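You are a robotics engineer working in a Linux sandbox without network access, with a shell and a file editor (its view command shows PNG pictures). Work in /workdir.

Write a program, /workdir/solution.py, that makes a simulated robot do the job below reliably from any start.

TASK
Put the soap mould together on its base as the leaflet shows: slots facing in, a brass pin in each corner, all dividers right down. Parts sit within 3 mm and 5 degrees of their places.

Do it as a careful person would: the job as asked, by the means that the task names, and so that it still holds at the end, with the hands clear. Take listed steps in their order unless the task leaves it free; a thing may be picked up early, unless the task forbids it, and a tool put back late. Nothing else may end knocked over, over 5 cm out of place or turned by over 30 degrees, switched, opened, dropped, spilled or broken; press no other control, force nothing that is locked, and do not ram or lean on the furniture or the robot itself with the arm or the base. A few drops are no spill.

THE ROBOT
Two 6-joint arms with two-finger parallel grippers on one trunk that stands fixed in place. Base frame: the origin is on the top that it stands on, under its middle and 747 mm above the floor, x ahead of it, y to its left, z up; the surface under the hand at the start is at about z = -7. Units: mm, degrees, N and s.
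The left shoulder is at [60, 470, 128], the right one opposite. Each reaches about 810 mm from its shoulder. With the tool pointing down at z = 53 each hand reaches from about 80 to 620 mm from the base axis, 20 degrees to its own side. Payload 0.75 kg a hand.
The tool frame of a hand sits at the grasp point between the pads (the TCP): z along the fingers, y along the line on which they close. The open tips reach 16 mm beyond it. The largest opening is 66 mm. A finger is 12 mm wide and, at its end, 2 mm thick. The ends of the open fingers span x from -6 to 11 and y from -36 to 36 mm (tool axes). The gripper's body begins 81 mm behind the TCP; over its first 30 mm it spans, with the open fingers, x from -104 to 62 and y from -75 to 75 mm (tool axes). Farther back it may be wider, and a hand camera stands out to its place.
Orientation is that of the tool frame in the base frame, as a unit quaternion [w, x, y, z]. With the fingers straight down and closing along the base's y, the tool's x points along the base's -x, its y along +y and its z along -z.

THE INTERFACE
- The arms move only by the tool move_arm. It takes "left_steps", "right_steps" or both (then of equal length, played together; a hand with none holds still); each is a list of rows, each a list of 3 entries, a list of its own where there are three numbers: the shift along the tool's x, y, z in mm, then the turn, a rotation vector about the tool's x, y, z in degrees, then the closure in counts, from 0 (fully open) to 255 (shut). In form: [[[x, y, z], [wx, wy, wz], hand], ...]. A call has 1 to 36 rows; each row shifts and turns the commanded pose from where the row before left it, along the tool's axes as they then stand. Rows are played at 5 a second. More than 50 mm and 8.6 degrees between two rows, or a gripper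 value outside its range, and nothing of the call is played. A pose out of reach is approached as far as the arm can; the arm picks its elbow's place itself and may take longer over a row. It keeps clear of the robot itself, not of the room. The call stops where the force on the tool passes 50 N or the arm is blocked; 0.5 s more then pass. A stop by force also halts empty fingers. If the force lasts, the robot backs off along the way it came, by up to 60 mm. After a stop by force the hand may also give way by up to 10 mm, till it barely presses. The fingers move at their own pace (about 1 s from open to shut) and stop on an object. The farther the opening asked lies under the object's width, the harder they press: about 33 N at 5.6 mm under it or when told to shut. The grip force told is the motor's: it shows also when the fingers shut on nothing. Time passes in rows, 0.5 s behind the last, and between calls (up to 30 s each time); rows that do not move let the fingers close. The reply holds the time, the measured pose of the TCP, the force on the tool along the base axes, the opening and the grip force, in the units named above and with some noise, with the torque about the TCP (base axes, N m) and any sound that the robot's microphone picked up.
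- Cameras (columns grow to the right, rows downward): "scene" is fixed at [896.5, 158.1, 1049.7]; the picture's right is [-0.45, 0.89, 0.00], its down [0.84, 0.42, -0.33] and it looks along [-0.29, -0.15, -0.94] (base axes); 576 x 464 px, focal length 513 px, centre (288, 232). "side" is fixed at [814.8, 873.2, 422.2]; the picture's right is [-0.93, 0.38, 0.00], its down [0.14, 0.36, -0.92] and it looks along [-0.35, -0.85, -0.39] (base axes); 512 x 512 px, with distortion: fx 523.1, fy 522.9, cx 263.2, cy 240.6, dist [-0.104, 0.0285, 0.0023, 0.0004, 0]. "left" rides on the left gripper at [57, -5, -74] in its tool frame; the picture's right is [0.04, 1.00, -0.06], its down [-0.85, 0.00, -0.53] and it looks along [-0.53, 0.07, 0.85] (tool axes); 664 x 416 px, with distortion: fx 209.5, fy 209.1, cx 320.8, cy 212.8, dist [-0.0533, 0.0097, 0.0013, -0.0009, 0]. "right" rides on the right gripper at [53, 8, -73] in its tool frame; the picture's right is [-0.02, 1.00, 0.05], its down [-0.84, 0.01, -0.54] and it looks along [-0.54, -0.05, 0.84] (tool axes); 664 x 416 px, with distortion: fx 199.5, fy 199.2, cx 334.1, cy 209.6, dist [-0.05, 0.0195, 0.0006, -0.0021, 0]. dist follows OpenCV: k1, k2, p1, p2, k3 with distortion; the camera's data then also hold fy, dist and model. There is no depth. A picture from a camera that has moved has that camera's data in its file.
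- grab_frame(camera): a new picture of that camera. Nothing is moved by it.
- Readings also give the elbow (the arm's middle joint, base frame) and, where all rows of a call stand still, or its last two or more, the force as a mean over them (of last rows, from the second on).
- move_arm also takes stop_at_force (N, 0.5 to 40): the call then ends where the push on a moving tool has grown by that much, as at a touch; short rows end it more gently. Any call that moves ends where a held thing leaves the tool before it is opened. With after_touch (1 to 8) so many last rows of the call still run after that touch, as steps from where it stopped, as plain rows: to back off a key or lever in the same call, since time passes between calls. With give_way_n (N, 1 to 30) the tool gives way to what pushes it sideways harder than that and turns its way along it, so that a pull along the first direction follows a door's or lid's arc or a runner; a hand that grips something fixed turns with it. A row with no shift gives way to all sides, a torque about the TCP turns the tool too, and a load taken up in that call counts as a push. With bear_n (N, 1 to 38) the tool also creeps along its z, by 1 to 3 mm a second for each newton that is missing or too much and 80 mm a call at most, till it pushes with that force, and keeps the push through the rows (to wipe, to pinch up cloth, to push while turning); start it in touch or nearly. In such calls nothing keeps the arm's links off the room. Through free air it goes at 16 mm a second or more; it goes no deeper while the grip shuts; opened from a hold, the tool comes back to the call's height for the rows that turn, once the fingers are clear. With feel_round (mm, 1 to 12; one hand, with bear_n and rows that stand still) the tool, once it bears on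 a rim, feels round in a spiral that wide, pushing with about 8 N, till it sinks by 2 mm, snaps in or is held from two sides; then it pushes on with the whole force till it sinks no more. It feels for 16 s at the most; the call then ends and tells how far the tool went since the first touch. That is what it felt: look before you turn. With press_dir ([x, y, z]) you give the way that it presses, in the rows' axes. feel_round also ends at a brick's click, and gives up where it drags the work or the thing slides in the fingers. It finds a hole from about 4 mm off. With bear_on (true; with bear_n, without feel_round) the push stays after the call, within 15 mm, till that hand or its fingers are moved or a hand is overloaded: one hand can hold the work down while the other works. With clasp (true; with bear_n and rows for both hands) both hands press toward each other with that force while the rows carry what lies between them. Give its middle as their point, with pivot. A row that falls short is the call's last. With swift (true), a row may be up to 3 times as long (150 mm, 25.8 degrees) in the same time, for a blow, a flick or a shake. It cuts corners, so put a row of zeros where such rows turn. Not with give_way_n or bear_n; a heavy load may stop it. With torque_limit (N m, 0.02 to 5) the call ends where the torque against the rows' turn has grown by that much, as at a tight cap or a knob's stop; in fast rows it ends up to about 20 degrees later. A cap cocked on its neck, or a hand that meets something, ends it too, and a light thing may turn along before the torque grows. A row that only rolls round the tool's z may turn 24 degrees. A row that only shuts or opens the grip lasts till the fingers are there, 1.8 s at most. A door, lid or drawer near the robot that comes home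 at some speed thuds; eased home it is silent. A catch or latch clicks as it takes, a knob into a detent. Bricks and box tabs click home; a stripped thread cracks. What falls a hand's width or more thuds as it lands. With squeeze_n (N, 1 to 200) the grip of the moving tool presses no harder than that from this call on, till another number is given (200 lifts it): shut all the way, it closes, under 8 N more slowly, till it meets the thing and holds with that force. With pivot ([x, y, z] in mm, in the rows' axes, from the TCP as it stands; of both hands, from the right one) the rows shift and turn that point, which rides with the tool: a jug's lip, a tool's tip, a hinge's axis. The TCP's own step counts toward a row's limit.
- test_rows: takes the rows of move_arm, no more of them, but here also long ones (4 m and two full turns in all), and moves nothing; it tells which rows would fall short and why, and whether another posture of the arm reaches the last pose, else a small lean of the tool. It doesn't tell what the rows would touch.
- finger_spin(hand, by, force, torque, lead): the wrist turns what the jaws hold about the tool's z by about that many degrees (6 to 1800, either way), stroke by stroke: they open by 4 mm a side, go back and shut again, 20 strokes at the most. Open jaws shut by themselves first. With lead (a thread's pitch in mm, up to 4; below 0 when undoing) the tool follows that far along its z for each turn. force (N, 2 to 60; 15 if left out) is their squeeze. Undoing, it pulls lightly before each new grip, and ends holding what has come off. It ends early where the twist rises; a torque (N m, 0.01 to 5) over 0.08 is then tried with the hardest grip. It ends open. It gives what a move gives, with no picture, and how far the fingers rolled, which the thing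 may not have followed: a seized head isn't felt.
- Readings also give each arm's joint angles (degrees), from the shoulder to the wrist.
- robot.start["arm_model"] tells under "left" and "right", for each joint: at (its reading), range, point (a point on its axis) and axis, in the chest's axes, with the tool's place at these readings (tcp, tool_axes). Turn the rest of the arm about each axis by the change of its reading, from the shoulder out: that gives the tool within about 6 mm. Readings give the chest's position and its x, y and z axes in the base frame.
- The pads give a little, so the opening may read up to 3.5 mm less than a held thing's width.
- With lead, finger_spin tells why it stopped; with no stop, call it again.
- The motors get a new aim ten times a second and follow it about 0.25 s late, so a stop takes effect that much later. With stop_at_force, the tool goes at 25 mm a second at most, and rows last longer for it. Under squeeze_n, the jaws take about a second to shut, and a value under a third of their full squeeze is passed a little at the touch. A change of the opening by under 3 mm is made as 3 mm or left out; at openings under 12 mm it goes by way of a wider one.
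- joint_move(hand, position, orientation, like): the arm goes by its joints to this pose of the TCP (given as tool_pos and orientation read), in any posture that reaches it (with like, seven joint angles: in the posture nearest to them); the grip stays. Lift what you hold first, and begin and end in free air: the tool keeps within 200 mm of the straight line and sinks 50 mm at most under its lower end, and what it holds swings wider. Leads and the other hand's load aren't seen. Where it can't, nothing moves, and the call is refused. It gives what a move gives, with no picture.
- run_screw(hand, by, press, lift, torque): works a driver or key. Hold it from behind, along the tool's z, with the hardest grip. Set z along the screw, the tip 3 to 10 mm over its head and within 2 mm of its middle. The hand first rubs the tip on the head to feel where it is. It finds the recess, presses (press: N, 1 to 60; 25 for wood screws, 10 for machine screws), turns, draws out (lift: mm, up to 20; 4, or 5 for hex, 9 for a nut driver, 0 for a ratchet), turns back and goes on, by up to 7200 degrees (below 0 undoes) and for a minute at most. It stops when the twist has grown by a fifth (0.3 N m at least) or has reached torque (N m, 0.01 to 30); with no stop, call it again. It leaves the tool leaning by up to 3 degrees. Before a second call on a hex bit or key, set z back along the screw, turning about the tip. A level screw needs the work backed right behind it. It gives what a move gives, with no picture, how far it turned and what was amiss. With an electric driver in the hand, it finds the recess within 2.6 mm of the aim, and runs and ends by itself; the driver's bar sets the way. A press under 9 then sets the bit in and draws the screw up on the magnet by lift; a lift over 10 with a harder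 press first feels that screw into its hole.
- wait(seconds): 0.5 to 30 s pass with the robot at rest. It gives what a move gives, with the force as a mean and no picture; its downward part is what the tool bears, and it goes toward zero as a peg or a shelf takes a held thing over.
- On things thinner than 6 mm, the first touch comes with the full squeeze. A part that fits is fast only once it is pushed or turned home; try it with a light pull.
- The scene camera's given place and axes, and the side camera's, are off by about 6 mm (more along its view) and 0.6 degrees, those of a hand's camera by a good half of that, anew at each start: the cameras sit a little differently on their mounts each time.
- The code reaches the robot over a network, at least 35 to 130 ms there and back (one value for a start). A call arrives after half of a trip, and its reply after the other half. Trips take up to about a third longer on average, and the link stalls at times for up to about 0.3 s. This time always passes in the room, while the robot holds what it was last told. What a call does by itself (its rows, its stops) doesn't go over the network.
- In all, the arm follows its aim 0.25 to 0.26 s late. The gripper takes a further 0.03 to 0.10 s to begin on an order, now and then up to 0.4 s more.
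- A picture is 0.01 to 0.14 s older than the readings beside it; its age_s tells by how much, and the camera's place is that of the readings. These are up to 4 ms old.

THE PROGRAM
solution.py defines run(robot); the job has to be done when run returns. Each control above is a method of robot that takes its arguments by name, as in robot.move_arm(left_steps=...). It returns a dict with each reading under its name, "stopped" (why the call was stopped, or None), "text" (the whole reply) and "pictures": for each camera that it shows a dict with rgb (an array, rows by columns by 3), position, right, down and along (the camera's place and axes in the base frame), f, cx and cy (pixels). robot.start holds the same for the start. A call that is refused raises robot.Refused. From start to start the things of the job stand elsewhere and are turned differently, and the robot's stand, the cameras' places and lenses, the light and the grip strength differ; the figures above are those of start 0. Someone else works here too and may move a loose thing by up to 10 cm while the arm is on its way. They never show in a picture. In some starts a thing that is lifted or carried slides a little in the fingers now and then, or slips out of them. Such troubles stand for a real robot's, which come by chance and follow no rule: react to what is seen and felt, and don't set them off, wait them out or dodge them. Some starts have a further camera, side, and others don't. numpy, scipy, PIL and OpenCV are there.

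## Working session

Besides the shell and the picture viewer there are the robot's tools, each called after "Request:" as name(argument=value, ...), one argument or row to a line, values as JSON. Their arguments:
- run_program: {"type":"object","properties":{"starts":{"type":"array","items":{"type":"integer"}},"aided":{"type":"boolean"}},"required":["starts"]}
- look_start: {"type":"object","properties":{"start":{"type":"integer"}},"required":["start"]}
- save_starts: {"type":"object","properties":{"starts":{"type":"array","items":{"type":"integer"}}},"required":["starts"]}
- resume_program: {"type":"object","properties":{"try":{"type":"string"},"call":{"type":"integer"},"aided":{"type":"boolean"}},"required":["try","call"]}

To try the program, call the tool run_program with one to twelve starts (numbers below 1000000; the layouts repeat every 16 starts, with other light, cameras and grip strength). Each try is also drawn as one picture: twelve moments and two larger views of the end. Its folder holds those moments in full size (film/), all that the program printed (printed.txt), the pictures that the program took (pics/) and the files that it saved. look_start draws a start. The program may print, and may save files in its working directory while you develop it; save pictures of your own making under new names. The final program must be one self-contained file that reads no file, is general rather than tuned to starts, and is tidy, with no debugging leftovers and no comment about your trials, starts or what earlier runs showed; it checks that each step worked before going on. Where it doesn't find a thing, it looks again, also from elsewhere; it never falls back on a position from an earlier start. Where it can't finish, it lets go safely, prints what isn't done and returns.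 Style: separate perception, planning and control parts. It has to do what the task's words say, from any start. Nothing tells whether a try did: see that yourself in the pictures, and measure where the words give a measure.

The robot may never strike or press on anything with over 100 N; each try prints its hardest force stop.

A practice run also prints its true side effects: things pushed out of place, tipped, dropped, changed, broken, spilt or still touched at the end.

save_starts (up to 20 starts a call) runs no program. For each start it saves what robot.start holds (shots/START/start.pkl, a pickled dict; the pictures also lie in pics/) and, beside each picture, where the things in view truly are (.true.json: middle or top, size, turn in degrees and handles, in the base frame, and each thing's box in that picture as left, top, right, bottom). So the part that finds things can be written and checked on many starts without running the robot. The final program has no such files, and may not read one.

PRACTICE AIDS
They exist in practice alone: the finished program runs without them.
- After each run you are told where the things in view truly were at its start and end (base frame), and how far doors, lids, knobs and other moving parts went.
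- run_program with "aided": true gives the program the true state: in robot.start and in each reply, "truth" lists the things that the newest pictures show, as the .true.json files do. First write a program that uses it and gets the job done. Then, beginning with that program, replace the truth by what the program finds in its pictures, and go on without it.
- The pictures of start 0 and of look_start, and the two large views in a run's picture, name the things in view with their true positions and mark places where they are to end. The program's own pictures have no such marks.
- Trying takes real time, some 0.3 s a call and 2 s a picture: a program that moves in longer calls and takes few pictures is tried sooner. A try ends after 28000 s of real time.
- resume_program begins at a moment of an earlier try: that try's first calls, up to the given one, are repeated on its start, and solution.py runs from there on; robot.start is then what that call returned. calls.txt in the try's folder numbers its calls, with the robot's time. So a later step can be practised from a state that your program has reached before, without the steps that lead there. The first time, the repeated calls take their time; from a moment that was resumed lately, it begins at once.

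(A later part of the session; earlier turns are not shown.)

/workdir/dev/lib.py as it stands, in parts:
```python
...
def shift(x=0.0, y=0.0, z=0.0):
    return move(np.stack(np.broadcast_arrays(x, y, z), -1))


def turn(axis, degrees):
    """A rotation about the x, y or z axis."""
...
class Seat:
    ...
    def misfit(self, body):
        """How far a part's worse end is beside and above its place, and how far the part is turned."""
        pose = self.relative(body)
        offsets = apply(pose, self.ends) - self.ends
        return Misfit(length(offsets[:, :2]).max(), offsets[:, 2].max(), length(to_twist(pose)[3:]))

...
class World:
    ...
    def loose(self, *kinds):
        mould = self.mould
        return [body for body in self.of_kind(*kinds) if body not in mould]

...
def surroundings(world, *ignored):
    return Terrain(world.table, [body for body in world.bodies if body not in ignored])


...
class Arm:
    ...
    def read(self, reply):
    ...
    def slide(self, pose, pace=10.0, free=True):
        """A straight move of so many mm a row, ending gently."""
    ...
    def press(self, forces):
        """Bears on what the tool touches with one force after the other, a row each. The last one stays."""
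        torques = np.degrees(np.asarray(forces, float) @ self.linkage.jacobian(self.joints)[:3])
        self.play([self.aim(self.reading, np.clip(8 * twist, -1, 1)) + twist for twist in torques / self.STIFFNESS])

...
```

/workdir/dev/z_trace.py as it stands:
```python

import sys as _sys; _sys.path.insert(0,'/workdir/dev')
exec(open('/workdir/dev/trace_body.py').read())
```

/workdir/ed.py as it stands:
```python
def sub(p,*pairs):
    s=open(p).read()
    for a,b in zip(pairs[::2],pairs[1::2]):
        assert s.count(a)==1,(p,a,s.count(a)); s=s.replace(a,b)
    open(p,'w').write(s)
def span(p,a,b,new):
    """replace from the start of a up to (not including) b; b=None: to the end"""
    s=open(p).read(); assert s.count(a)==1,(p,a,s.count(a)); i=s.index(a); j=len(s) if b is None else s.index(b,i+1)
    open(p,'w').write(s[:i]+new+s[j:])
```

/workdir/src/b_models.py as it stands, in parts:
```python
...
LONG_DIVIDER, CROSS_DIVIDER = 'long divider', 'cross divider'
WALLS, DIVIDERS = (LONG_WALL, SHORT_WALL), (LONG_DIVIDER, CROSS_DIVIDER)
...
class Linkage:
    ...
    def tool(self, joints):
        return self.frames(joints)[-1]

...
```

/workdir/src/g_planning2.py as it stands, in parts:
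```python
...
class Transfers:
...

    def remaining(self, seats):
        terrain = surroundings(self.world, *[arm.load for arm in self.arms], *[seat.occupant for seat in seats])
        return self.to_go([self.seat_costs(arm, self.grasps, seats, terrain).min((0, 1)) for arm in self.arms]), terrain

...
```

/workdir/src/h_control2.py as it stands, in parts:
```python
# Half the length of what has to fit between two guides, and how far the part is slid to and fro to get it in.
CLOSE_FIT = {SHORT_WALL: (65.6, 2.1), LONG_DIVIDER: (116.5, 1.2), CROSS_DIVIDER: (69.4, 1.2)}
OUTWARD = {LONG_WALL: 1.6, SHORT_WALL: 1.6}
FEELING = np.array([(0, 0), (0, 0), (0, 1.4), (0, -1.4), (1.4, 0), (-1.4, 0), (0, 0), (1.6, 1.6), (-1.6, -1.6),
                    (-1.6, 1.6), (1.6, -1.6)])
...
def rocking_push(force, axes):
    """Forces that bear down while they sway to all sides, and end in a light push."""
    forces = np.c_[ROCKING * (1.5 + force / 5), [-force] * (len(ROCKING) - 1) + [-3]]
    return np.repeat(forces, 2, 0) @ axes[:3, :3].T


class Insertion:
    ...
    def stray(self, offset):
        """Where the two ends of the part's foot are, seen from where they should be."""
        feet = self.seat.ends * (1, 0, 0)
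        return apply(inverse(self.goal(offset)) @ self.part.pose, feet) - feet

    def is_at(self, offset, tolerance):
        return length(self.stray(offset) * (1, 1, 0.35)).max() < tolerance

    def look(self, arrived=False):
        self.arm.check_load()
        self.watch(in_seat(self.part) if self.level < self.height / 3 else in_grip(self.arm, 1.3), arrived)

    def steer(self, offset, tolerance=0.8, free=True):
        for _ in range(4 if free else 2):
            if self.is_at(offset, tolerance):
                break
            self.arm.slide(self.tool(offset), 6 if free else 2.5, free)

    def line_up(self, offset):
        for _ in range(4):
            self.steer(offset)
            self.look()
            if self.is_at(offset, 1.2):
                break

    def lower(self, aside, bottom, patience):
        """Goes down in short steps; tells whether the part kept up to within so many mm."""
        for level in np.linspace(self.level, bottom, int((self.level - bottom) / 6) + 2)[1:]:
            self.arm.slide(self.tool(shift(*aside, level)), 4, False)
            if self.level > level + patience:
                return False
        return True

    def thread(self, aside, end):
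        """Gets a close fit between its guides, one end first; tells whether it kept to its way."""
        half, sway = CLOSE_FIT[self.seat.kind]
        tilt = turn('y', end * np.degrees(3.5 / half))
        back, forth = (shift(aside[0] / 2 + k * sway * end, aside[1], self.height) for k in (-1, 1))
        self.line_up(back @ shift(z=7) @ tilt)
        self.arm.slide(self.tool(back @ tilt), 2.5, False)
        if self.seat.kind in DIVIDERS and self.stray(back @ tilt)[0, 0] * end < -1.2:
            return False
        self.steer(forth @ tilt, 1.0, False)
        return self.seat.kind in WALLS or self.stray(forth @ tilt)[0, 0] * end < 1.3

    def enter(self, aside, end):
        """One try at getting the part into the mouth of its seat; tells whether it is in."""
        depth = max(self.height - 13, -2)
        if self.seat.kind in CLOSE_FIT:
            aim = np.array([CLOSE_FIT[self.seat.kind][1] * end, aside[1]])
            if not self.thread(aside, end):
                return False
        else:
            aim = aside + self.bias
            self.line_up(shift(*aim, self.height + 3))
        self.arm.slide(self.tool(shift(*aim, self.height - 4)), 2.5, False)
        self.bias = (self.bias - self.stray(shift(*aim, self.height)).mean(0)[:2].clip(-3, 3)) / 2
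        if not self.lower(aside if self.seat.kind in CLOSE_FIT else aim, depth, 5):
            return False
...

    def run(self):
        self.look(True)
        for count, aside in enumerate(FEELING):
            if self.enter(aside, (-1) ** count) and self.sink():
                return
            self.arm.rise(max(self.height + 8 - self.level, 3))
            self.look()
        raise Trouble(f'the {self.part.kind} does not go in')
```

```bash
cd /workdir && export OMP_NUM_THREADS=1 OPENBLAS_NUM_THREADS=1 && python - <<'E'
from ed import *
p='src/h_control2.py'
sub(p,"LONG_DIVIDER: (116.5, 1.2), CROSS_DIVIDER: (69.4, 1.2)","LONG_DIVIDER: (116.2, 0.5), CROSS_DIVIDER: (69.4, 0.8)")
span(p,"    def steer(self","    def run(self)",'''    def line_up(self, offset):
        self.bias = np.zeros(2)
        for _ in range(4):
            for _ in range(4):
                if not self.is_at(offset, 0.8):
                    self.arm.slide(self.tool(offset), 6)
            self.look()
            if self.is_at(offset, 1.2):
                break

    def step(self, offset, pace=2.5):
        """A short move that may end in touch, aimed off by how the last ones strayed."""
        self.arm.slide(self.tool(shift(*self.bias) @ offset), pace, False)
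        self.bias = 0.7 * self.bias - 0.55 * self.stray(offset).mean(0)[:2].clip(-2, 2)

    def lower(self, aside, bottom, patience):
        """Goes down in short steps; tells whether the part kept up to within so many mm."""
        for level in np.linspace(self.level, bottom, max(0, int((self.level - bottom) / 6)) + 2)[1:]:
            self.step(shift(*aside, level), 4)
            if self.level > level + patience:
                return False
        return True

    def enter(self, aside, end):
        """One try at getting the part into its seat, a close fit with one end first; tells whether it is in."""
        x, y = aside
        if self.seat.kind in CLOSE_FIT:
            half, sway = CLOSE_FIT[self.seat.kind]
            tilt = turn('y', end * np.degrees(3.2 / half))
            back, x = x / 2 - sway * end, x / 2 + sway * end
            self.line_up(shift(back, y, self.height + 7) @ tilt)
            self.step(shift(back, y, self.height) @ tilt)
            for _ in range(2):
                if not self.is_at(shift(x, y, self.height) @ tilt, 1.0):
                    self.step(shift(x, y, self.height) @ tilt)
        else:
            self.line_up(shift(x, y, self.height + 4))
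        self.step(shift(x, y, self.height - 4))
        depth = max(self.height - 13, -2)
        if not self.lower(aside / 2, depth, 5):
            return False
        self.look()
        return self.seat.misfit(self.part).above < max(depth + 6.5, 3.5)

    def astray(self):
        """How far the worse end of a divider is to one side of its slot."""
        return max(self.stray(shift(z=self.level))[:, 1], key=abs) * (self.seat.kind in DIVIDERS)

    def ease(self, count):
        """Draws a caught part up a little. A divider is also swept across, for an end beside its slot to find it."""
        side = -np.sign(self.astray()) if count % 2 or abs(self.astray()) > 2 else (-1) ** (count // 2)
        sweep = side * (2 + count) * (self.seat.kind in DIVIDERS)
        self.arm.slide(self.tool(shift(0, sweep, self.level + 7 + count)), 3, False)
        self.bias = np.zeros(2)
        self.step(shift(z=self.level))
        self.look()

    def sink(self):
        """Takes an entered part right down; tells whether it went."""
        for count, aside in enumerate(FEELING[:7] * (self.seat.kind not in DIVIDERS)):
            if count:
                self.ease(count)
            if self.level > self.height - 3:
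                return False
            if self.lower(aside, -3, 4.5 + count) or (self.level < 6 and abs(self.astray()) < 1.6 + count / 4):
                break
        else:
            return False
        for force in (4, 9, 16):
            self.arm.press(rocking_push(force, self.seat.pose))
            self.look()
            if self.seat.misfit(self.part).above < 1 + force / 16:
                return True
        return self.seat.misfit(self.part).above < (2.5 if self.seat.kind in WALLS else 7)

''')
s=open('src/b_models.py').read(); open('src/b_models.py','w').write(s.replace('116.5','116.2'))
sub('src/g_planning2.py','''    def remaining(self, seats):
        terrain = surroundings(self.world, *[arm.load for arm in self.arms], *[seat.occupant for seat in seats])
''','''    def remaining(self, seats):
        terrain = surroundings(self.world, *self.world.loose(self.kind), *[seat.occupant for seat in seats])
''')
E
python build.py dev/z_trace.py; ls runs/018_start20/job*; echo /workdir/runs/018_start20/job540.pkl > dev/resume.txt; tail -2 runs/018_start20/calls.txt; head -1 runs/018_start20/calls.txt
```

```text
runs/018_start20/job290.pkl
runs/018_start20/job327.pkl
runs/018_start20/job343.pkl
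runs/018_start20/job378.pkl
runs/018_start20/job391.pkl
runs/018_start20/job422.pkl
runs/018_start20/job435.pkl
runs/018_start20/job449.pkl
runs/018_start20/job462.pkl
runs/018_start20/job475.pkl
runs/018_start20/job488.pkl
runs/018_start20/job501.pkl
runs/018_start20/job530.pkl
runs/018_start20/job540.pkl
runs/018_start20/job589.pkl
runs/018_start20/job591.pkl
runs/018_start20/job601.pkl
runs/018_start20/job603.pkl
runs/018_start20/job613.pkl
runs/018_start20/job615.pkl
runs/018_start20/job625.pkl
624 1177.2 s grab_frame
625 1182.7 s move_arm
1 2.6 s move_arm
```

```bash
cd /workdir && ls && wc -l src/*.py && cat dev/resume.txt
```

```text
__pycache__
build.py
crop.py
dev
ed.py
mont.py
pics
runs
shots
solution.py
src
src_016
start0
tr.py
v
   204 src/a_geometry.py
   211 src/b_models.py
   360 src/c_vision.py
   118 src/d_calibration.py
   293 src/e_finding.py
   117 src/f_world.py
   106 src/f_world2.py
   200 src/g_planning.py
   318 src/g_planning2.py
   188 src/h_control.py
   130 src/h_control2.py
   153 src/i_skills.py
   162 src/j_job.py
  2560 total
/workdir/runs/018_start20/job540.pkl
```

```bash
cd /workdir && cat src/h_control.py src/h_control2.py
```

```text
# ======================================================================================================
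# Control
# ======================================================================================================


class Trouble(Exception):
    """A step did not go as planned."""


class Arm:
    """One arm, steered joint by joint so that the joints' sag and friction can be made up for."""

    FRICTION = np.array([0.15, 0.51, 0.18, 0.14, 0.17, 0.2])
    STIFFNESS = np.array([2.0, 2.6, 4.5, 1.0, 2.4, 1.0]) * 1000

    def __init__(self, robot, side):
        self.robot, self.side = robot, side
        self.outward = 1 if side == 'left' else -1
        self.linkage = Linkage(np.add(robot.start['chest position'], (60, 470 * self.outward, 0.2)))
        self.root = Node('correction by sight', np.eye(4))
        self.tool = Node('hand', np.eye(4), parent=self.root)
        self.offsets, self.opening = np.zeros(6), FULL_OPENING
        self.load = self.grasp = None
        self.read(robot.start)
        self.given_mount = self.mount = inverse(self.tool.pose) @ camera_pose(robot.start['pictures'][side])
        self.drift, self.way = np.zeros(6), np.zeros(6)
        self.command = self.aim(self.reading, 0)
        self.long_moves = 0

    @property
    def joints(self):
        return self.reading + self.offsets

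    def aim(self, reading, way):
        """The command under which the joints, turning this way, come to rest at a reading."""
        frames = self.linkage.frames(reading)
        upper, fore, hand = np.diff([frames[k][:3, 3] @ frames[0][:3, 0] for k in (0, 2, 3, 5)]) / 1000
        lever = np.cross(frames[5][:3, 3] - frames[3][:3, 3], -UP) / 1000
        sag = np.array([0, 3.8 * upper + 2.8 * fore + 0.3 * hand, 1.5 * fore + 0.9 * hand,
                        1.8 * lever @ frames[3][:3, 2], 0.65 * lever @ frames[4][:3, 1], 0])
        return reading + self.drift - sag + way * (self.FRICTION + 0.4 * np.abs(sag))

    def read(self, reply):
        rotation = Rotation.from_quat(np.roll(reply[f'{self.side}_orientation'], -1)).as_matrix()
        pose = frame(rotation, reply[f'{self.side}_tool_pos'])
        told = np.delete(reply[f'{self.side}_joint angles'], 2) * np.where([1, 0, 0, 1, 0, 1], -self.outward, 1)
        rough = self.linkage.tool(told)
        miss = np.r_[pose[:3, 3] - rough[:3, 3], to_twist(pose @ inverse(rough))[3:]]
        system = np.vstack([self.linkage.jacobian(told), 1.5 * np.eye(6)])
        self.reading = told + np.linalg.lstsq(system, np.r_[miss, np.zeros(6)], rcond=None)[0]
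        self.width = reply[f'{self.side}_width']
        self.tool.local, self.tool.shape = self.linkage.tool(self.joints), hand_shape(round(self.width))

    def calibrate(self, offsets, mount):
        self.offsets, self.mount = offsets, mount
        self.tool.local = self.linkage.tool(self.joints)

    def posture(self, poses):
        return self.linkage.joints(inverse(self.root.pose) @ poses)

    def play(self, commands, **options):
        """Sends joint commands as rows of tool steps."""
        closure = round(255 * (1 - self.opening / FULL_OPENING))
        rows = []
        for start, end in itertools.pairwise([self.command, *commands]):
            for count in itertools.count(2):
                poses = self.linkage.tool(np.linspace(start, end, count))
                steps = to_twist(inverse(poses[:-1]) @ poses[1:])
                if length(steps[:, :3]).max() < 49 and length(steps[:, 3:]).max() < 8.4:
                    break
            rows += [[step[:3], step[3:], closure] for step in steps.tolist()]
        self.command = commands[-1]
        for first in range(0, len(rows), 36):
            try:
                reply = self.robot.move_arm(**{f'{self.side}_steps': rows[first:first + 36]}, **options)
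                self.read(reply)
                stopped = reply['stopped']
            except self.robot.Refused as refusal:
                stopped = refusal
            if stopped:
                self.command, self.long_moves = self.aim(self.reading, 0), 0
                raise Trouble(f'the {self.side} arm stopped: {stopped}')

    def follow(self, path, learning=0.35):
        """Runs along joint angles, one set a row, and learns from where the joints end up."""
        commands, driven, reached = [self.command], np.zeros(6, bool), self.reading
        for target in np.asarray(path) - self.offsets:
            going = np.abs(target - reached) > 0.02
            way = np.where(going, np.sign(target - reached), self.way)
            if len(commands) == 1 and (way != self.way).any():
                commands.append(np.where(way != self.way, self.aim(reached, 0.7 * way), self.command))
            self.way, driven, reached = way, driven | going, np.where(going, target, reached)
            commands.append(np.where(going, self.aim(target, way), commands[-1]))
        self.play(commands[1:])
        self.drift = self.drift + learning * driven * (self.command - self.aim(self.reading, self.way))

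    def travel(self, corners):
        """A long move through joint postures. The drift of the command is reckoned out afterwards."""
        path, self.root.pose = [], np.eye(4)
        for start, end in itertools.pairwise([self.joints, *corners]):
            step = to_twist(inverse(self.linkage.tool(start)) @ self.linkage.tool(end))
            rows = max(length(step[:3]) / 32, length(step[3:]) / 6.5, np.abs(end - start).max() / 7.5)
            path += list(np.linspace(start, end, int(rows + 1.95))[1:])
        if path:
            before = path[-2] if len(path) > 1 else self.joints
            self.follow(path[:-1] + [before + share * (path[-1] - before) for share in (0.6, 0.9, 1)], 0)
        if len(path) > 3:
            self.drift = np.zeros(6)
            surprise = self.command - self.aim(self.reading, self.way)
            self.long_moves = 1 if np.abs(surprise[[0, 1, 2, 4]]).max() > 0.9 else self.long_moves + 1
            self.command = self.command - surprise / min(self.long_moves, 8)
            self.drift = 0.4 * (self.command - self.aim(self.reading, self.way))

    def slide(self, pose, pace=10.0, free=True):
        """A straight move of so many mm a row, ending gently."""
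        step = to_twist(inverse(self.tool.pose) @ pose)
        rows = int(max(length(step[:3]), 3 * length(step[3:])) / pace) + 1
        shares = np.r_[np.arange(1, rows), rows - 0.25, rows] / rows
        path = self.posture(between(self.tool.pose, pose, shares))
        if np.abs(np.diff([self.joints, *path], axis=0)).max() > 25 or path[:, 2].min() < JOINT_RANGE[2, 0] - 12:
            raise Trouble(f'the {self.side} arm cannot go straight there')
        self.follow(path, 0.35 * free)

    def rise(self, height):
        """Goes straight up, as far as the arm's reach allows."""
        poses = shift(z=np.arange(height, 0, -5)) @ self.tool.pose
        path = self.posture(poses)
        fine = (np.abs(path - self.joints).max(1) < 50) & (path[:, 2] > JOINT_RANGE[2, 0] - 6)
        if fine.any():
            self.slide(poses[fine][0], 8, False)

    def haul(self, poses):
        """Pulls something heavy along a path, making up for the lag that it causes."""
        drift, path = self.drift, self.posture(poses)
        self.follow(np.vstack([np.linspace(a, b, 4)[1:] for a, b in itertools.pairwise([self.joints, *path])]), 0.7)
        if 3 < self.miss(poses[-1]) < 30:
            self.follow(path[[-1, -1]], 0)
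        self.drift = drift
        self.relax()

    def miss(self, pose):
        step = to_twist(inverse(self.tool.pose) @ pose)
        return max(length(step[:3]), 2 * length(step[3:]))

    def settle(self, pose, tolerance=0.9):
        """Goes to a pose in free air and corrects until it is there."""
        for _ in range(4):
            if self.miss(pose) < tolerance:
                break
            self.slide(pose)

    def press(self, forces):
        """Bears on what the tool touches with one force after the other, a row each. The last one stays."""
        torques = np.degrees(np.asarray(forces, float) @ self.linkage.jacobian(self.joints)[:3])
        self.play([self.aim(self.reading, np.clip(8 * twist, -1, 1)) + twist for twist in torques / self.STIFFNESS])

    def relax(self):
        self.way = np.zeros(6)
        self.play([self.aim(self.reading, 0)])

    def grip(self, opening, squeeze=200):
        rows = 2 + int(abs(opening - self.width) / 13)
        self.opening = opening
        self.play([self.command] * rows, squeeze_n=squeeze)

    def holds(self, width):
        return max(width - 3.5, 0.3 * width) < self.width < width + 3

    def take(self, part, grasp):
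        """Shuts the fingers on a part, which centres it between the pads."""
        self.grip(0)
        if not self.holds(grasp.widths):
            self.grip(opening_for(max(grasp.widths, self.width), 8))
            raise Trouble(f'the {part.kind} is not between the fingers')
        part.ride_on(self.tool)
        part.local = from_twist(to_twist(part.local @ grasp.poses) * (1, 0, 1, 0, 1, 0)) @ inverse(grasp.poses)
        self.load, self.grasp = part, grasp

    def check_load(self):
        if not self.holds(self.grasp.widths):
            raise Trouble(f'the {self.load.kind} has slipped out')

    def let_go(self, slack=8):
        if self.load is not None and self.load.parent is self.tool:
            self.load.ride_on(None)
        self.load = self.grasp = None
        self.grip(opening_for(self.width + 1, slack))

# Half the length of what has to fit between two guides, and how far the part is slid to and fro to get it in.
CLOSE_FIT = {SHORT_WALL: (65.6, 2.1), LONG_DIVIDER: (116.2, 0.5), CROSS_DIVIDER: (69.4, 0.8)}
OUTWARD = {LONG_WALL: 1.6, SHORT_WALL: 1.6}
FEELING = np.array([(0, 0), (0, 0), (0, 1.4), (0, -1.4), (1.4, 0), (-1.4, 0), (0, 0), (1.6, 1.6), (-1.6, -1.6),
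                    (-1.6, 1.6), (1.6, -1.6)])
ROCKING = np.array([(0, 0), (0, -1), (1, 0), (0, 1), (-1, 0), (0, -1), (0, 1), (0, 0)])


def rocking_push(force, axes):
    """Forces that bear down while they sway to all sides, and end in a light push."""
    forces = np.c_[ROCKING * (1.5 + force / 5), [-force] * (len(ROCKING) - 1) + [-3]]
    return np.repeat(forces, 2, 0) @ axes[:3, :3].T


class Insertion:
    """Takes one held part into its seat: lined up by sight, and lowered by feel."""

    def __init__(self, arm, seat, watch):
        self.arm, self.seat, self.watch = arm, seat, watch
        self.part, self.height = arm.load, ENTRY[seat.kind] * seat.world.scale
        self.bias = np.zeros(2)

    @property
    def level(self):
        return self.seat.relative(self.part)[2, 3]

    def goal(self, offset):
        """The part's pose at an offset from its seat. Near the mouth it goes by the guides."""
        middle = self.seat.mating_pose() if offset[2, 3] > self.height - 15 else self.seat.pose
        return middle @ shift(y=-OUTWARD.get(self.seat.kind, 0) * np.clip(offset[2, 3] / 3, 0.3, 1)) @ offset

    def tool(self, offset):
        return self.goal(offset) @ inverse(self.part.local)

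    def stray(self, offset):
        """Where the two ends of the part's foot are, seen from where they should be."""
        feet = self.seat.ends * (1, 0, 0)
        return apply(inverse(self.goal(offset)) @ self.part.pose, feet) - feet

    def is_at(self, offset, tolerance):
        return length(self.stray(offset) * (1, 1, 0.35)).max() < tolerance

    def look(self, arrived=False):
        self.arm.check_load()
        self.watch(in_seat(self.part) if self.level < self.height / 3 else in_grip(self.arm, 1.3), arrived)

    def line_up(self, offset):
        self.bias = np.zeros(2)
        for _ in range(4):
            for _ in range(4):
                if not self.is_at(offset, 0.8):
                    self.arm.slide(self.tool(offset), 6)
            self.look()
            if self.is_at(offset, 1.2):
                break

    def step(self, offset, pace=2.5):
        """A short move that may end in touch, aimed off by how the last ones strayed."""
        self.arm.slide(self.tool(shift(*self.bias) @ offset), pace, False)
        self.bias = 0.7 * self.bias - 0.55 * self.stray(offset).mean(0)[:2].clip(-2, 2)

    def lower(self, aside, bottom, patience):
        """Goes down in short steps; tells whether the part kept up to within so many mm."""
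        for level in np.linspace(self.level, bottom, max(0, int((self.level - bottom) / 6)) + 2)[1:]:
            self.step(shift(*aside, level), 4)
            if self.level > level + patience:
                return False
        return True

    def enter(self, aside, end):
        """One try at getting the part into its seat, a close fit with one end first; tells whether it is in."""
        x, y = aside
        if self.seat.kind in CLOSE_FIT:
            half, sway = CLOSE_FIT[self.seat.kind]
            tilt = turn('y', end * np.degrees(3.2 / half))
            back, x = x / 2 - sway * end, x / 2 + sway * end
            self.line_up(shift(back, y, self.height + 7) @ tilt)
            self.step(shift(back, y, self.height) @ tilt)
            for _ in range(2):
                if not self.is_at(shift(x, y, self.height) @ tilt, 1.0):
                    self.step(shift(x, y, self.height) @ tilt)
        else:
            self.line_up(shift(x, y, self.height + 4))
        self.step(shift(x, y, self.height - 4))
        depth = max(self.height - 13, -2)
        if not self.lower(aside / 2, depth, 5):
            return False
        self.look()
        return self.seat.misfit(self.part).above < max(depth + 6.5, 3.5)

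    def astray(self):
        """How far the worse end of a divider is to one side of its slot."""
        return max(self.stray(shift(z=self.level))[:, 1], key=abs) * (self.seat.kind in DIVIDERS)

    def ease(self, count):
        """Draws a caught part up a little. A divider is also swept across, for an end beside its slot to find it."""
        side = -np.sign(self.astray()) if count % 2 or abs(self.astray()) > 2 else (-1) ** (count // 2)
        sweep = side * (2 + count) * (self.seat.kind in DIVIDERS)
        self.arm.slide(self.tool(shift(0, sweep, self.level + 7 + count)), 3, False)
        self.bias = np.zeros(2)
        self.step(shift(z=self.level))
        self.look()

    def sink(self):
        """Takes an entered part right down; tells whether it went."""
        for count, aside in enumerate(FEELING[:7] * (self.seat.kind not in DIVIDERS)):
            if count:
                self.ease(count)
            if self.level > self.height - 3:
                return False
            if self.lower(aside, -3, 4.5 + count) or (self.level < 6 and abs(self.astray()) < 1.6 + count / 4):
                break
        else:
            return False
        for force in (4, 9, 16):
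            self.arm.press(rocking_push(force, self.seat.pose))
            self.look()
            if self.seat.misfit(self.part).above < 1 + force / 16:
                return True
        return self.seat.misfit(self.part).above < (2.5 if self.seat.kind in WALLS else 7)

    def run(self):
        self.look(True)
        for count, aside in enumerate(FEELING):
            if self.enter(aside, (-1) ** count) and self.sink():
                return
            self.arm.rise(max(self.height + 8 - self.level, 3))
            self.look()
        raise Trouble(f'the {self.part.kind} does not go in')
```

Request:
resume_program(
  try="018_start20",
  call=540,
)

```text
start 20: the program ran to its end; ended at 1896 s after 372 calls; force stops 0; side effects: sm end1 is still touched; picture: runs/019_start20/film.png
truly, at the start (base frame, mm): soap mould base middle [459.0, -43.0, 12.0], turned 109.0 degrees; long mould wall middle [441.0, -492.0, 27.0], turned -12.0 degrees; short mould wall middle [482.0, -348.0, 27.0], turned -12.0 degrees; long mould wall middle [452.0, -444.0, 27.0], turned -12.0 degrees; short mould wall middle [483.0, -298.0, 27.0], turned -12.0 degrees; long divider middle [453.0, -388.0, 25.0], turned -5.0 degrees; cross divider middle [372.0, 270.0, 34.0], turned -90.0 degrees; brass corner pin middle [613.0, 166.0, 21.0], turned 91.0 degrees; cross divider middle [448.0, 238.0, 34.0], turned 81.0 degrees; brass corner pin middle [589.0, 223.0, 40.0], turned 39.0 degrees; cross divider middle [480.0, 256.0, 34.0], turned -93.0 degrees; brass corner pin middle [589.0, 277.0, 40.0], turned 87.0 degrees; cross divider middle [533.0, 249.0, 34.0], turned -86.0 degrees; brass corner pin middle [548.0, 344.0, 9.0], turned -151.0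 degrees; soap mould leaflet middle [164.0, -91.0, 123.0], turned 85.0 degrees; mould wall board middle [462.0, -395.0, 4.0], turned 78.0 degrees
truly, at the end (base frame, mm): soap mould base middle [434.0, -25.0, 12.0], turned 95.0 degrees; long mould wall middle [358.0, -31.0, 49.0], turned -85.0 degrees; short mould wall middle [423.0, 101.0, 49.0], turned -175.0 degrees; long mould wall middle [511.0, -18.0, 49.0], turned 95.0 degrees; short mould wall middle [271.0, -615.0, 214.0], turned 145.0 degrees; long divider middle [436.0, -24.0, 52.0], turned 96.0 degrees; cross divider middle [433.0, -1.0, 61.0], turned 5.0 degrees; brass corner pin middle [317.0, -647.0, 160.0], turned -58.0 degrees; cross divider middle [450.0, 235.0, 34.0], turned 81.0 degrees; brass corner pin middle [500.0, 107.0, 52.0], turned 6.0 degrees; cross divider middle [200.0, 593.0, -7.0], turned -3.0 degrees; brass corner pin middle [347.0, 94.0, 52.0], turned -70.0 degrees; cross divider middle [428.0, 46.0, 61.0], turned 5.0 degrees; brass corner pin middle [580.0, -176.0, -3.0], turned 116.0 degrees; mould wall board middle [462.0, -397.0, 4.0], turned 78.0 degrees
the cross divider is not seen in the hand
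the left arm stopped: stopped in row 10 (left hand): the held thing left the tool; the commanded pose is now the measured one
the right arm cannot go straight there
the right arm cannot go straight there
```

```bash
cd /workdir && cat src/i_skills.py src/j_job.py
```

```text
class Hands:
    """What the two arms can do together."""

    def __init__(self, world, arms, eyes):
        self.world, self.arms, self.eyes = world, arms, eyes

    def other(self, arm):
        return self.arms[1 - self.arms.index(arm)]

    def terrain(self):
        return surroundings(self.world, *[arm.load for arm in self.arms])

    def route(self, arm, goal, terrain=None):
        other = self.other(arm)
        return route(arm, goal, terrain or self.terrain(), loaded_balls(other, other.joints))

    def go(self, arm, goal, terrain=None):
        arm.travel(self.route(arm, goal, terrain)[0])
        if arm.load is not None:
            arm.check_load()

    def park(self, arm, terrain=None):
        goal = arm.linkage.tool(raised(arm, arm.linkage.joints(parked(arm)), self.world.table + 110))
        if arm.miss(goal) > 40:
            self.go(arm, goal, terrain)

    def neighbours(self, part):
        near = [body for body in self.world.of_kind(*SLABS) if length(body.centre - part.centre) < 150]
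        return [body for body in self.world.stands + near if body is not part]

    def pick(self, arm, part, grasp):
        def look(spread, arrived=False):
            if self.eyes.watch([arm], self.neighbours(part), at_rest(part, spread), arrived=arrived)[0] < 0.3:
                raise Trouble(f'the {part.kind} is not where it was')

        def over(height):
            tool = part.pose @ grasp.poses
            return move(height * unit(UP - tool[2, 1] * tool[:3, 1])) @ tool

        self.park(self.other(arm))
        arm.opening = opening_for(grasp.widths, 30)
        self.go(arm, shift(z=35) @ over(0))
        look(2.5, True)
        part.failed_picks.append(over(0))
        arm.opening = opening_for(grasp.widths, SLACK[part.kind])
        arm.settle(over(18 if part.kind == PIN else 26))
        look(1)
        arm.settle(over(15 if part.kind == PIN else 24))
        tips = apply(over(0), fingertip_shape(round(arm.opening)).corners)
        grounded = surroundings(self.world, part).headroom(tips, 0) < 2
        arm.slide(over(-1.2 * grounded), 6, False)
        if arm.miss(over(0)) > 1.5 and not grounded:
            arm.slide(over(0), 6, False)
        if arm.miss(over(0)) > 6:
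            raise Trouble(f'something is in the way of the {part.kind}')
        arm.take(part, grasp)
        arm.rise(60)
        arm.check_load()
        part.failed_picks.pop()
        self.eyes.watch([arm], [part], in_grip(arm))

    def hand_over(self, giver, taker, meeting, grasp):
        part = giver.load

        def look(arrived=False):
            if self.eyes.watch([giver, taker], [part], in_grip(giver, 1.5), arrived=arrived)[0] < 0.25:
                raise Trouble(f'the {part.kind} is not seen in the hand')

        self.park(taker)
        self.go(giver, meeting @ inverse(part.local))
        taker.opening = opening_for(grasp.widths, 22)
        self.go(taker, part.pose @ backed_off(grasp.poses))
        look(True)
        taker.settle(part.pose @ backed_off(grasp.poses, 28), 1.5)
        look()
        taker.settle(part.pose @ grasp.poses, 1.2)
        giver.check_load()
        held = inverse(part.local)
        taker.take(part, grasp)
        giver.let_go(18)
        giver.slide(giver.tool.pose @ inverse(held) @ backed_off(held), 12)
        self.park(giver)
        self.eyes.watch([taker], [part], in_grip(taker))

    def post_watcher(self, worker, seat):
        """Brings the free hand to where it sees the work; gives the hands that can look."""
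        watcher, terrain = self.other(worker), self.terrain()
        watcher.opening = FULL_OPENING
        for tool in lookouts(watcher, worker, seat, terrain)[:12]:
            corners, room = self.route(watcher, tool, terrain)
            if room > 20:
                watcher.travel(corners)
                return [worker, watcher]
        return [worker]

    def watch_mould(self, arms, seat, subject, arrived=False):
        mould = [body for body in self.world.mould if body is not subject.node]
        others = [in_place(guide) for guide in seat.guides] + [on_table(self.world.base, 0.6, 0.2)]
        seen, anchored = self.eyes.watch(arms, mould, subject, others, arrived)
        if anchored < 0.4 or seen < 0.25:
            raise Trouble(f'the {subject.node.kind} or the mould is not where it should be')

    def insert(self, arm, seat):
        """Takes a held part right down into its seat while the other hand watches, and lets go."""
        part, onlookers = arm.load, []
        insertion = Insertion(arm, seat, partial(self.watch_mould, onlookers, seat))
        self.park(self.other(arm))
        self.go(arm, insertion.tool(shift(z=insertion.height + 14)))
        onlookers += self.post_watcher(arm, seat)
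        insertion.run()
        arm.let_go()
        part.ride_on(self.world.base)
        arm.rise(40)
        self.watch_mould(onlookers, seat, in_seat(part))
        self.park(self.other(arm))

    def put_down(self, arm, pose):
        part = arm.load
        self.go(arm, shift(z=30) @ pose @ inverse(part.local))
        self.eyes.watch([arm], self.world.stands, in_grip(arm), arrived=True)
        arm.settle(shift(z=6) @ pose @ inverse(part.local))
        arm.slide(shift(z=-2) @ pose @ inverse(part.local), 2, False)
        arm.relax()
        arm.let_go(14)
        part.pose = shift(z=pose[2, 3] - part.pose[2, 3]) @ part.pose
        arm.rise(45)
        if self.eyes.watch([arm], self.world.stands, on_table(part, 1.5, 1, 0.5))[0] < 0.35:
            raise Trouble(f'the {part.kind} did not stay where it was put')

    def drag_base(self, arm, grasp, poses):
        base = self.world.base
        steps = inverse(base.pose) @ poses

        def look(shift_spread, turn_spread):
            if self.eyes.watch([arm], self.world.stands, on_table(base, shift_spread, turn_spread))[0] < 0.35:
                raise Trouble('the base is not where it should be')

        self.park(self.other(arm))
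        arm.opening = 22 * self.world.scale
        self.go(arm, shift(z=30) @ base.pose @ grasp)
        look(3, 1)
        arm.settle(shift(z=11) @ base.pose @ grasp)
        arm.slide(shift(z=-2) @ base.pose @ grasp, 4, False)
        arm.grip(0)
        if arm.holds(10 * self.world.scale):
            held = inverse(base.pose) @ arm.tool.pose
            arm.haul(base.pose @ steps @ held)
            base.pose = base.pose @ steps[-1]
            base.pose = move((arm.tool.pose - base.pose @ held)[:3, 3] * (1, 1, 0)) @ base.pose
        arm.let_go(10)
        arm.rise(70)
        look(7, 4)

# ======================================================================================================
# The job
# ======================================================================================================


class Job:
    def __init__(self, robot):
        self.world = World()
        self.arms = [Arm(robot, side) for side in ('left', 'right')]
        self.eyes = Eyes(robot, self.world, self.arms)
        self.hands = Hands(self.world, self.arms, self.eyes)
        self.transfers = {}
        self.focus = np.zeros(3)

    def nearest_arm(self, point):
        return min(self.arms, key=lambda arm: (arm.load is not None, length(arm.linkage.shoulder - point)))

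    def unknown_terrain(self):
        """The obstacles while a part may stand anywhere."""
        return Terrain(self.world.table + 75, self.world.bodies)

    def survey(self):
        world = self.world
        for arm in self.arms:
            arm.travel([arm.linkage.joints(parked(arm))])
        scene = self.eyes.scene()
        world.resize(rough_scale([scene], world.table))
        for kind in (LEAFLET, BASE, WALL_BOARD, PIN_BOARD):
            if not find(kind, 1, [scene], world):
                raise Trouble(f'the {kind} is not seen')
        views, terrain = [], self.unknown_terrain()
        for arm in self.arms:
            board = min(world.of_kind(WALL_BOARD, PIN_BOARD), key=lambda b: length(b.centre - arm.linkage.shoulder))
            for target, count in ((board, 4), (world.base, 5)):
                for tool in calibration_poses(arm, target.centre, terrain, count):
                    arm.opening = (FULL_OPENING, FULL_OPENING, 20)[len(views) % 3]
                    self.hands.go(arm, tool, terrain)
                    views.append(self.eyes.of(arm))
            self.hands.park(arm, terrain)
        if not Calibration(world, self.arms, [scene], views).run():
            raise Trouble('the pictures do not agree with one another')
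        self.eyes.find_missing([scene] + views)
        self.transfers = {kind: Transfers(kind, world, self.arms) for kind in SEATS}

    def look_around(self, target, count=3):
        arm, terrain, views = self.nearest_arm(target), self.unknown_terrain(), []
        arm.opening = FULL_OPENING
        for tool in search_poses(arm, target, terrain, count):
            self.hands.go(arm, tool, terrain)
            views.append(self.eyes.of(arm))
            self.eyes.register(views[-1])
        self.hands.park(arm, terrain)
        return views

    def take_stock(self, first):
        """Looks at a place, and then at others for as long as a part is missing."""
        world = self.world
        for arm in sorted(self.arms, key=lambda arm: -length(arm.tool.pose[:3, 3] - first)):
            self.hands.park(arm, self.unknown_terrain())
        pins = apply(world.of_kind(PIN_BOARD)[0].pose, (70, 0, 0))
        views = [self.eyes.scene()]
        for target in (first, pins, *(body.pose[:3, 3] for body in world.stands)):
            views += self.look_around(np.r_[target[:2], world.table + 20])
            self.eyes.review(views)
            if not any(map(world.missing, SEATS)):
                break

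    def draw_base(self):
        mover = BaseMover(self.world, self.arms, self.transfers.values())
        for _ in range(5):
            drag = None if mover.good_enough() else mover.next_drag()
            if drag is None:
                break
            self.hands.drag_base(*drag)

    def pick(self, plan):
        if not np.isfinite(plan.cost):
            raise Trouble(f'no {plan.part.kind} can be reached')
        self.focus = plan.part.centre
        plan.part.pose = plan.part.pose @ plan.turn
        self.hands.pick(plan.arm, plan.part, plan.grasp)

    def put_away(self, arm):
        spot = free_spot(arm, self.world, [each.linkage.shoulder for each in self.arms])
        if spot is None:
            raise Trouble(f'there is no room for the {arm.load.kind}')
        self.hands.put_down(arm, spot)

    def fetch(self, kind):
        """Picks up a part of a kind, or clears the way to one."""
        world, transfers = self.world, self.transfers[kind]
        parts, seats = world.loose(kind), world.free_seats(kind)
        if not parts:
            raise Trouble(f'no {kind} is seen')
        plan = transfers.best_pick(parts, seats)
        if plan.cost > 3 and kind == PIN and world.loose(*SLABS):
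            unhindered = transfers.best_pick(parts, seats, world.loose(*SLABS))
            if unhindered.cost + 2 < plan.cost:
                obstacle = min(world.loose(*SLABS), key=lambda slab: slab.shape.distance(
                    apply(inverse(slab.pose), [unhindered.part.centre]))[0])
                plan = self.transfers[obstacle.kind].best_pick([obstacle], [])
        self.pick(plan)

    def deliver(self, arm):
        """Takes the part in a hand one step further: into a seat, or to the other hand."""
        part = arm.load
        step = self.transfers[part.kind].next_move(arm, self.world.free_seats(part.kind))
        if isinstance(step, Seating):
            part.pose = part.pose @ inverse(step.turn)
            self.hands.insert(arm, step.seat)
        elif isinstance(step, Handover):
            self.hands.hand_over(*step)
        else:
            self.put_away(arm)
            raise Trouble(f'the {part.kind} cannot be brought to its place')

    def recover(self):
        for arm in self.arms:
            if arm.load is not None:
                self.focus = arm.load.centre
                if not arm.holds(arm.grasp.widths):
                    self.world.bodies.remove(arm.load)
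                    arm.let_go()
            arm.rise(40)
        self.take_stock(self.focus)

    def advance(self):
        """Does the next thing that the mould needs; tells whether there was one."""
        kind = next(filter(self.world.free_seats, SEATS), None)
        holder = next((arm for arm in self.arms if arm.load), None)
        if holder and holder.load.kind == kind:
            self.deliver(holder)
        elif holder:
            self.put_away(holder)
        elif kind:
            self.fetch(kind)
        return bool(holder or kind)

    def assemble(self):
        self.survey()
        if any(map(self.world.missing, SEATS)):
            self.take_stock(apply(self.world.of_kind(PIN_BOARD)[0].pose, (70, 0, 0)))
        self.draw_base()
        for attempt in range(4):
            try:
                if attempt:
                    self.recover()
                while self.advance():
                    pass
                break
            except Trouble as trouble:
                print(trouble)
        for arm in self.arms:
            self.hands.park(arm)


def run(robot):
    try:
        Job(robot).assemble()
    except Trouble as trouble:
        print('Not done:', trouble)
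```

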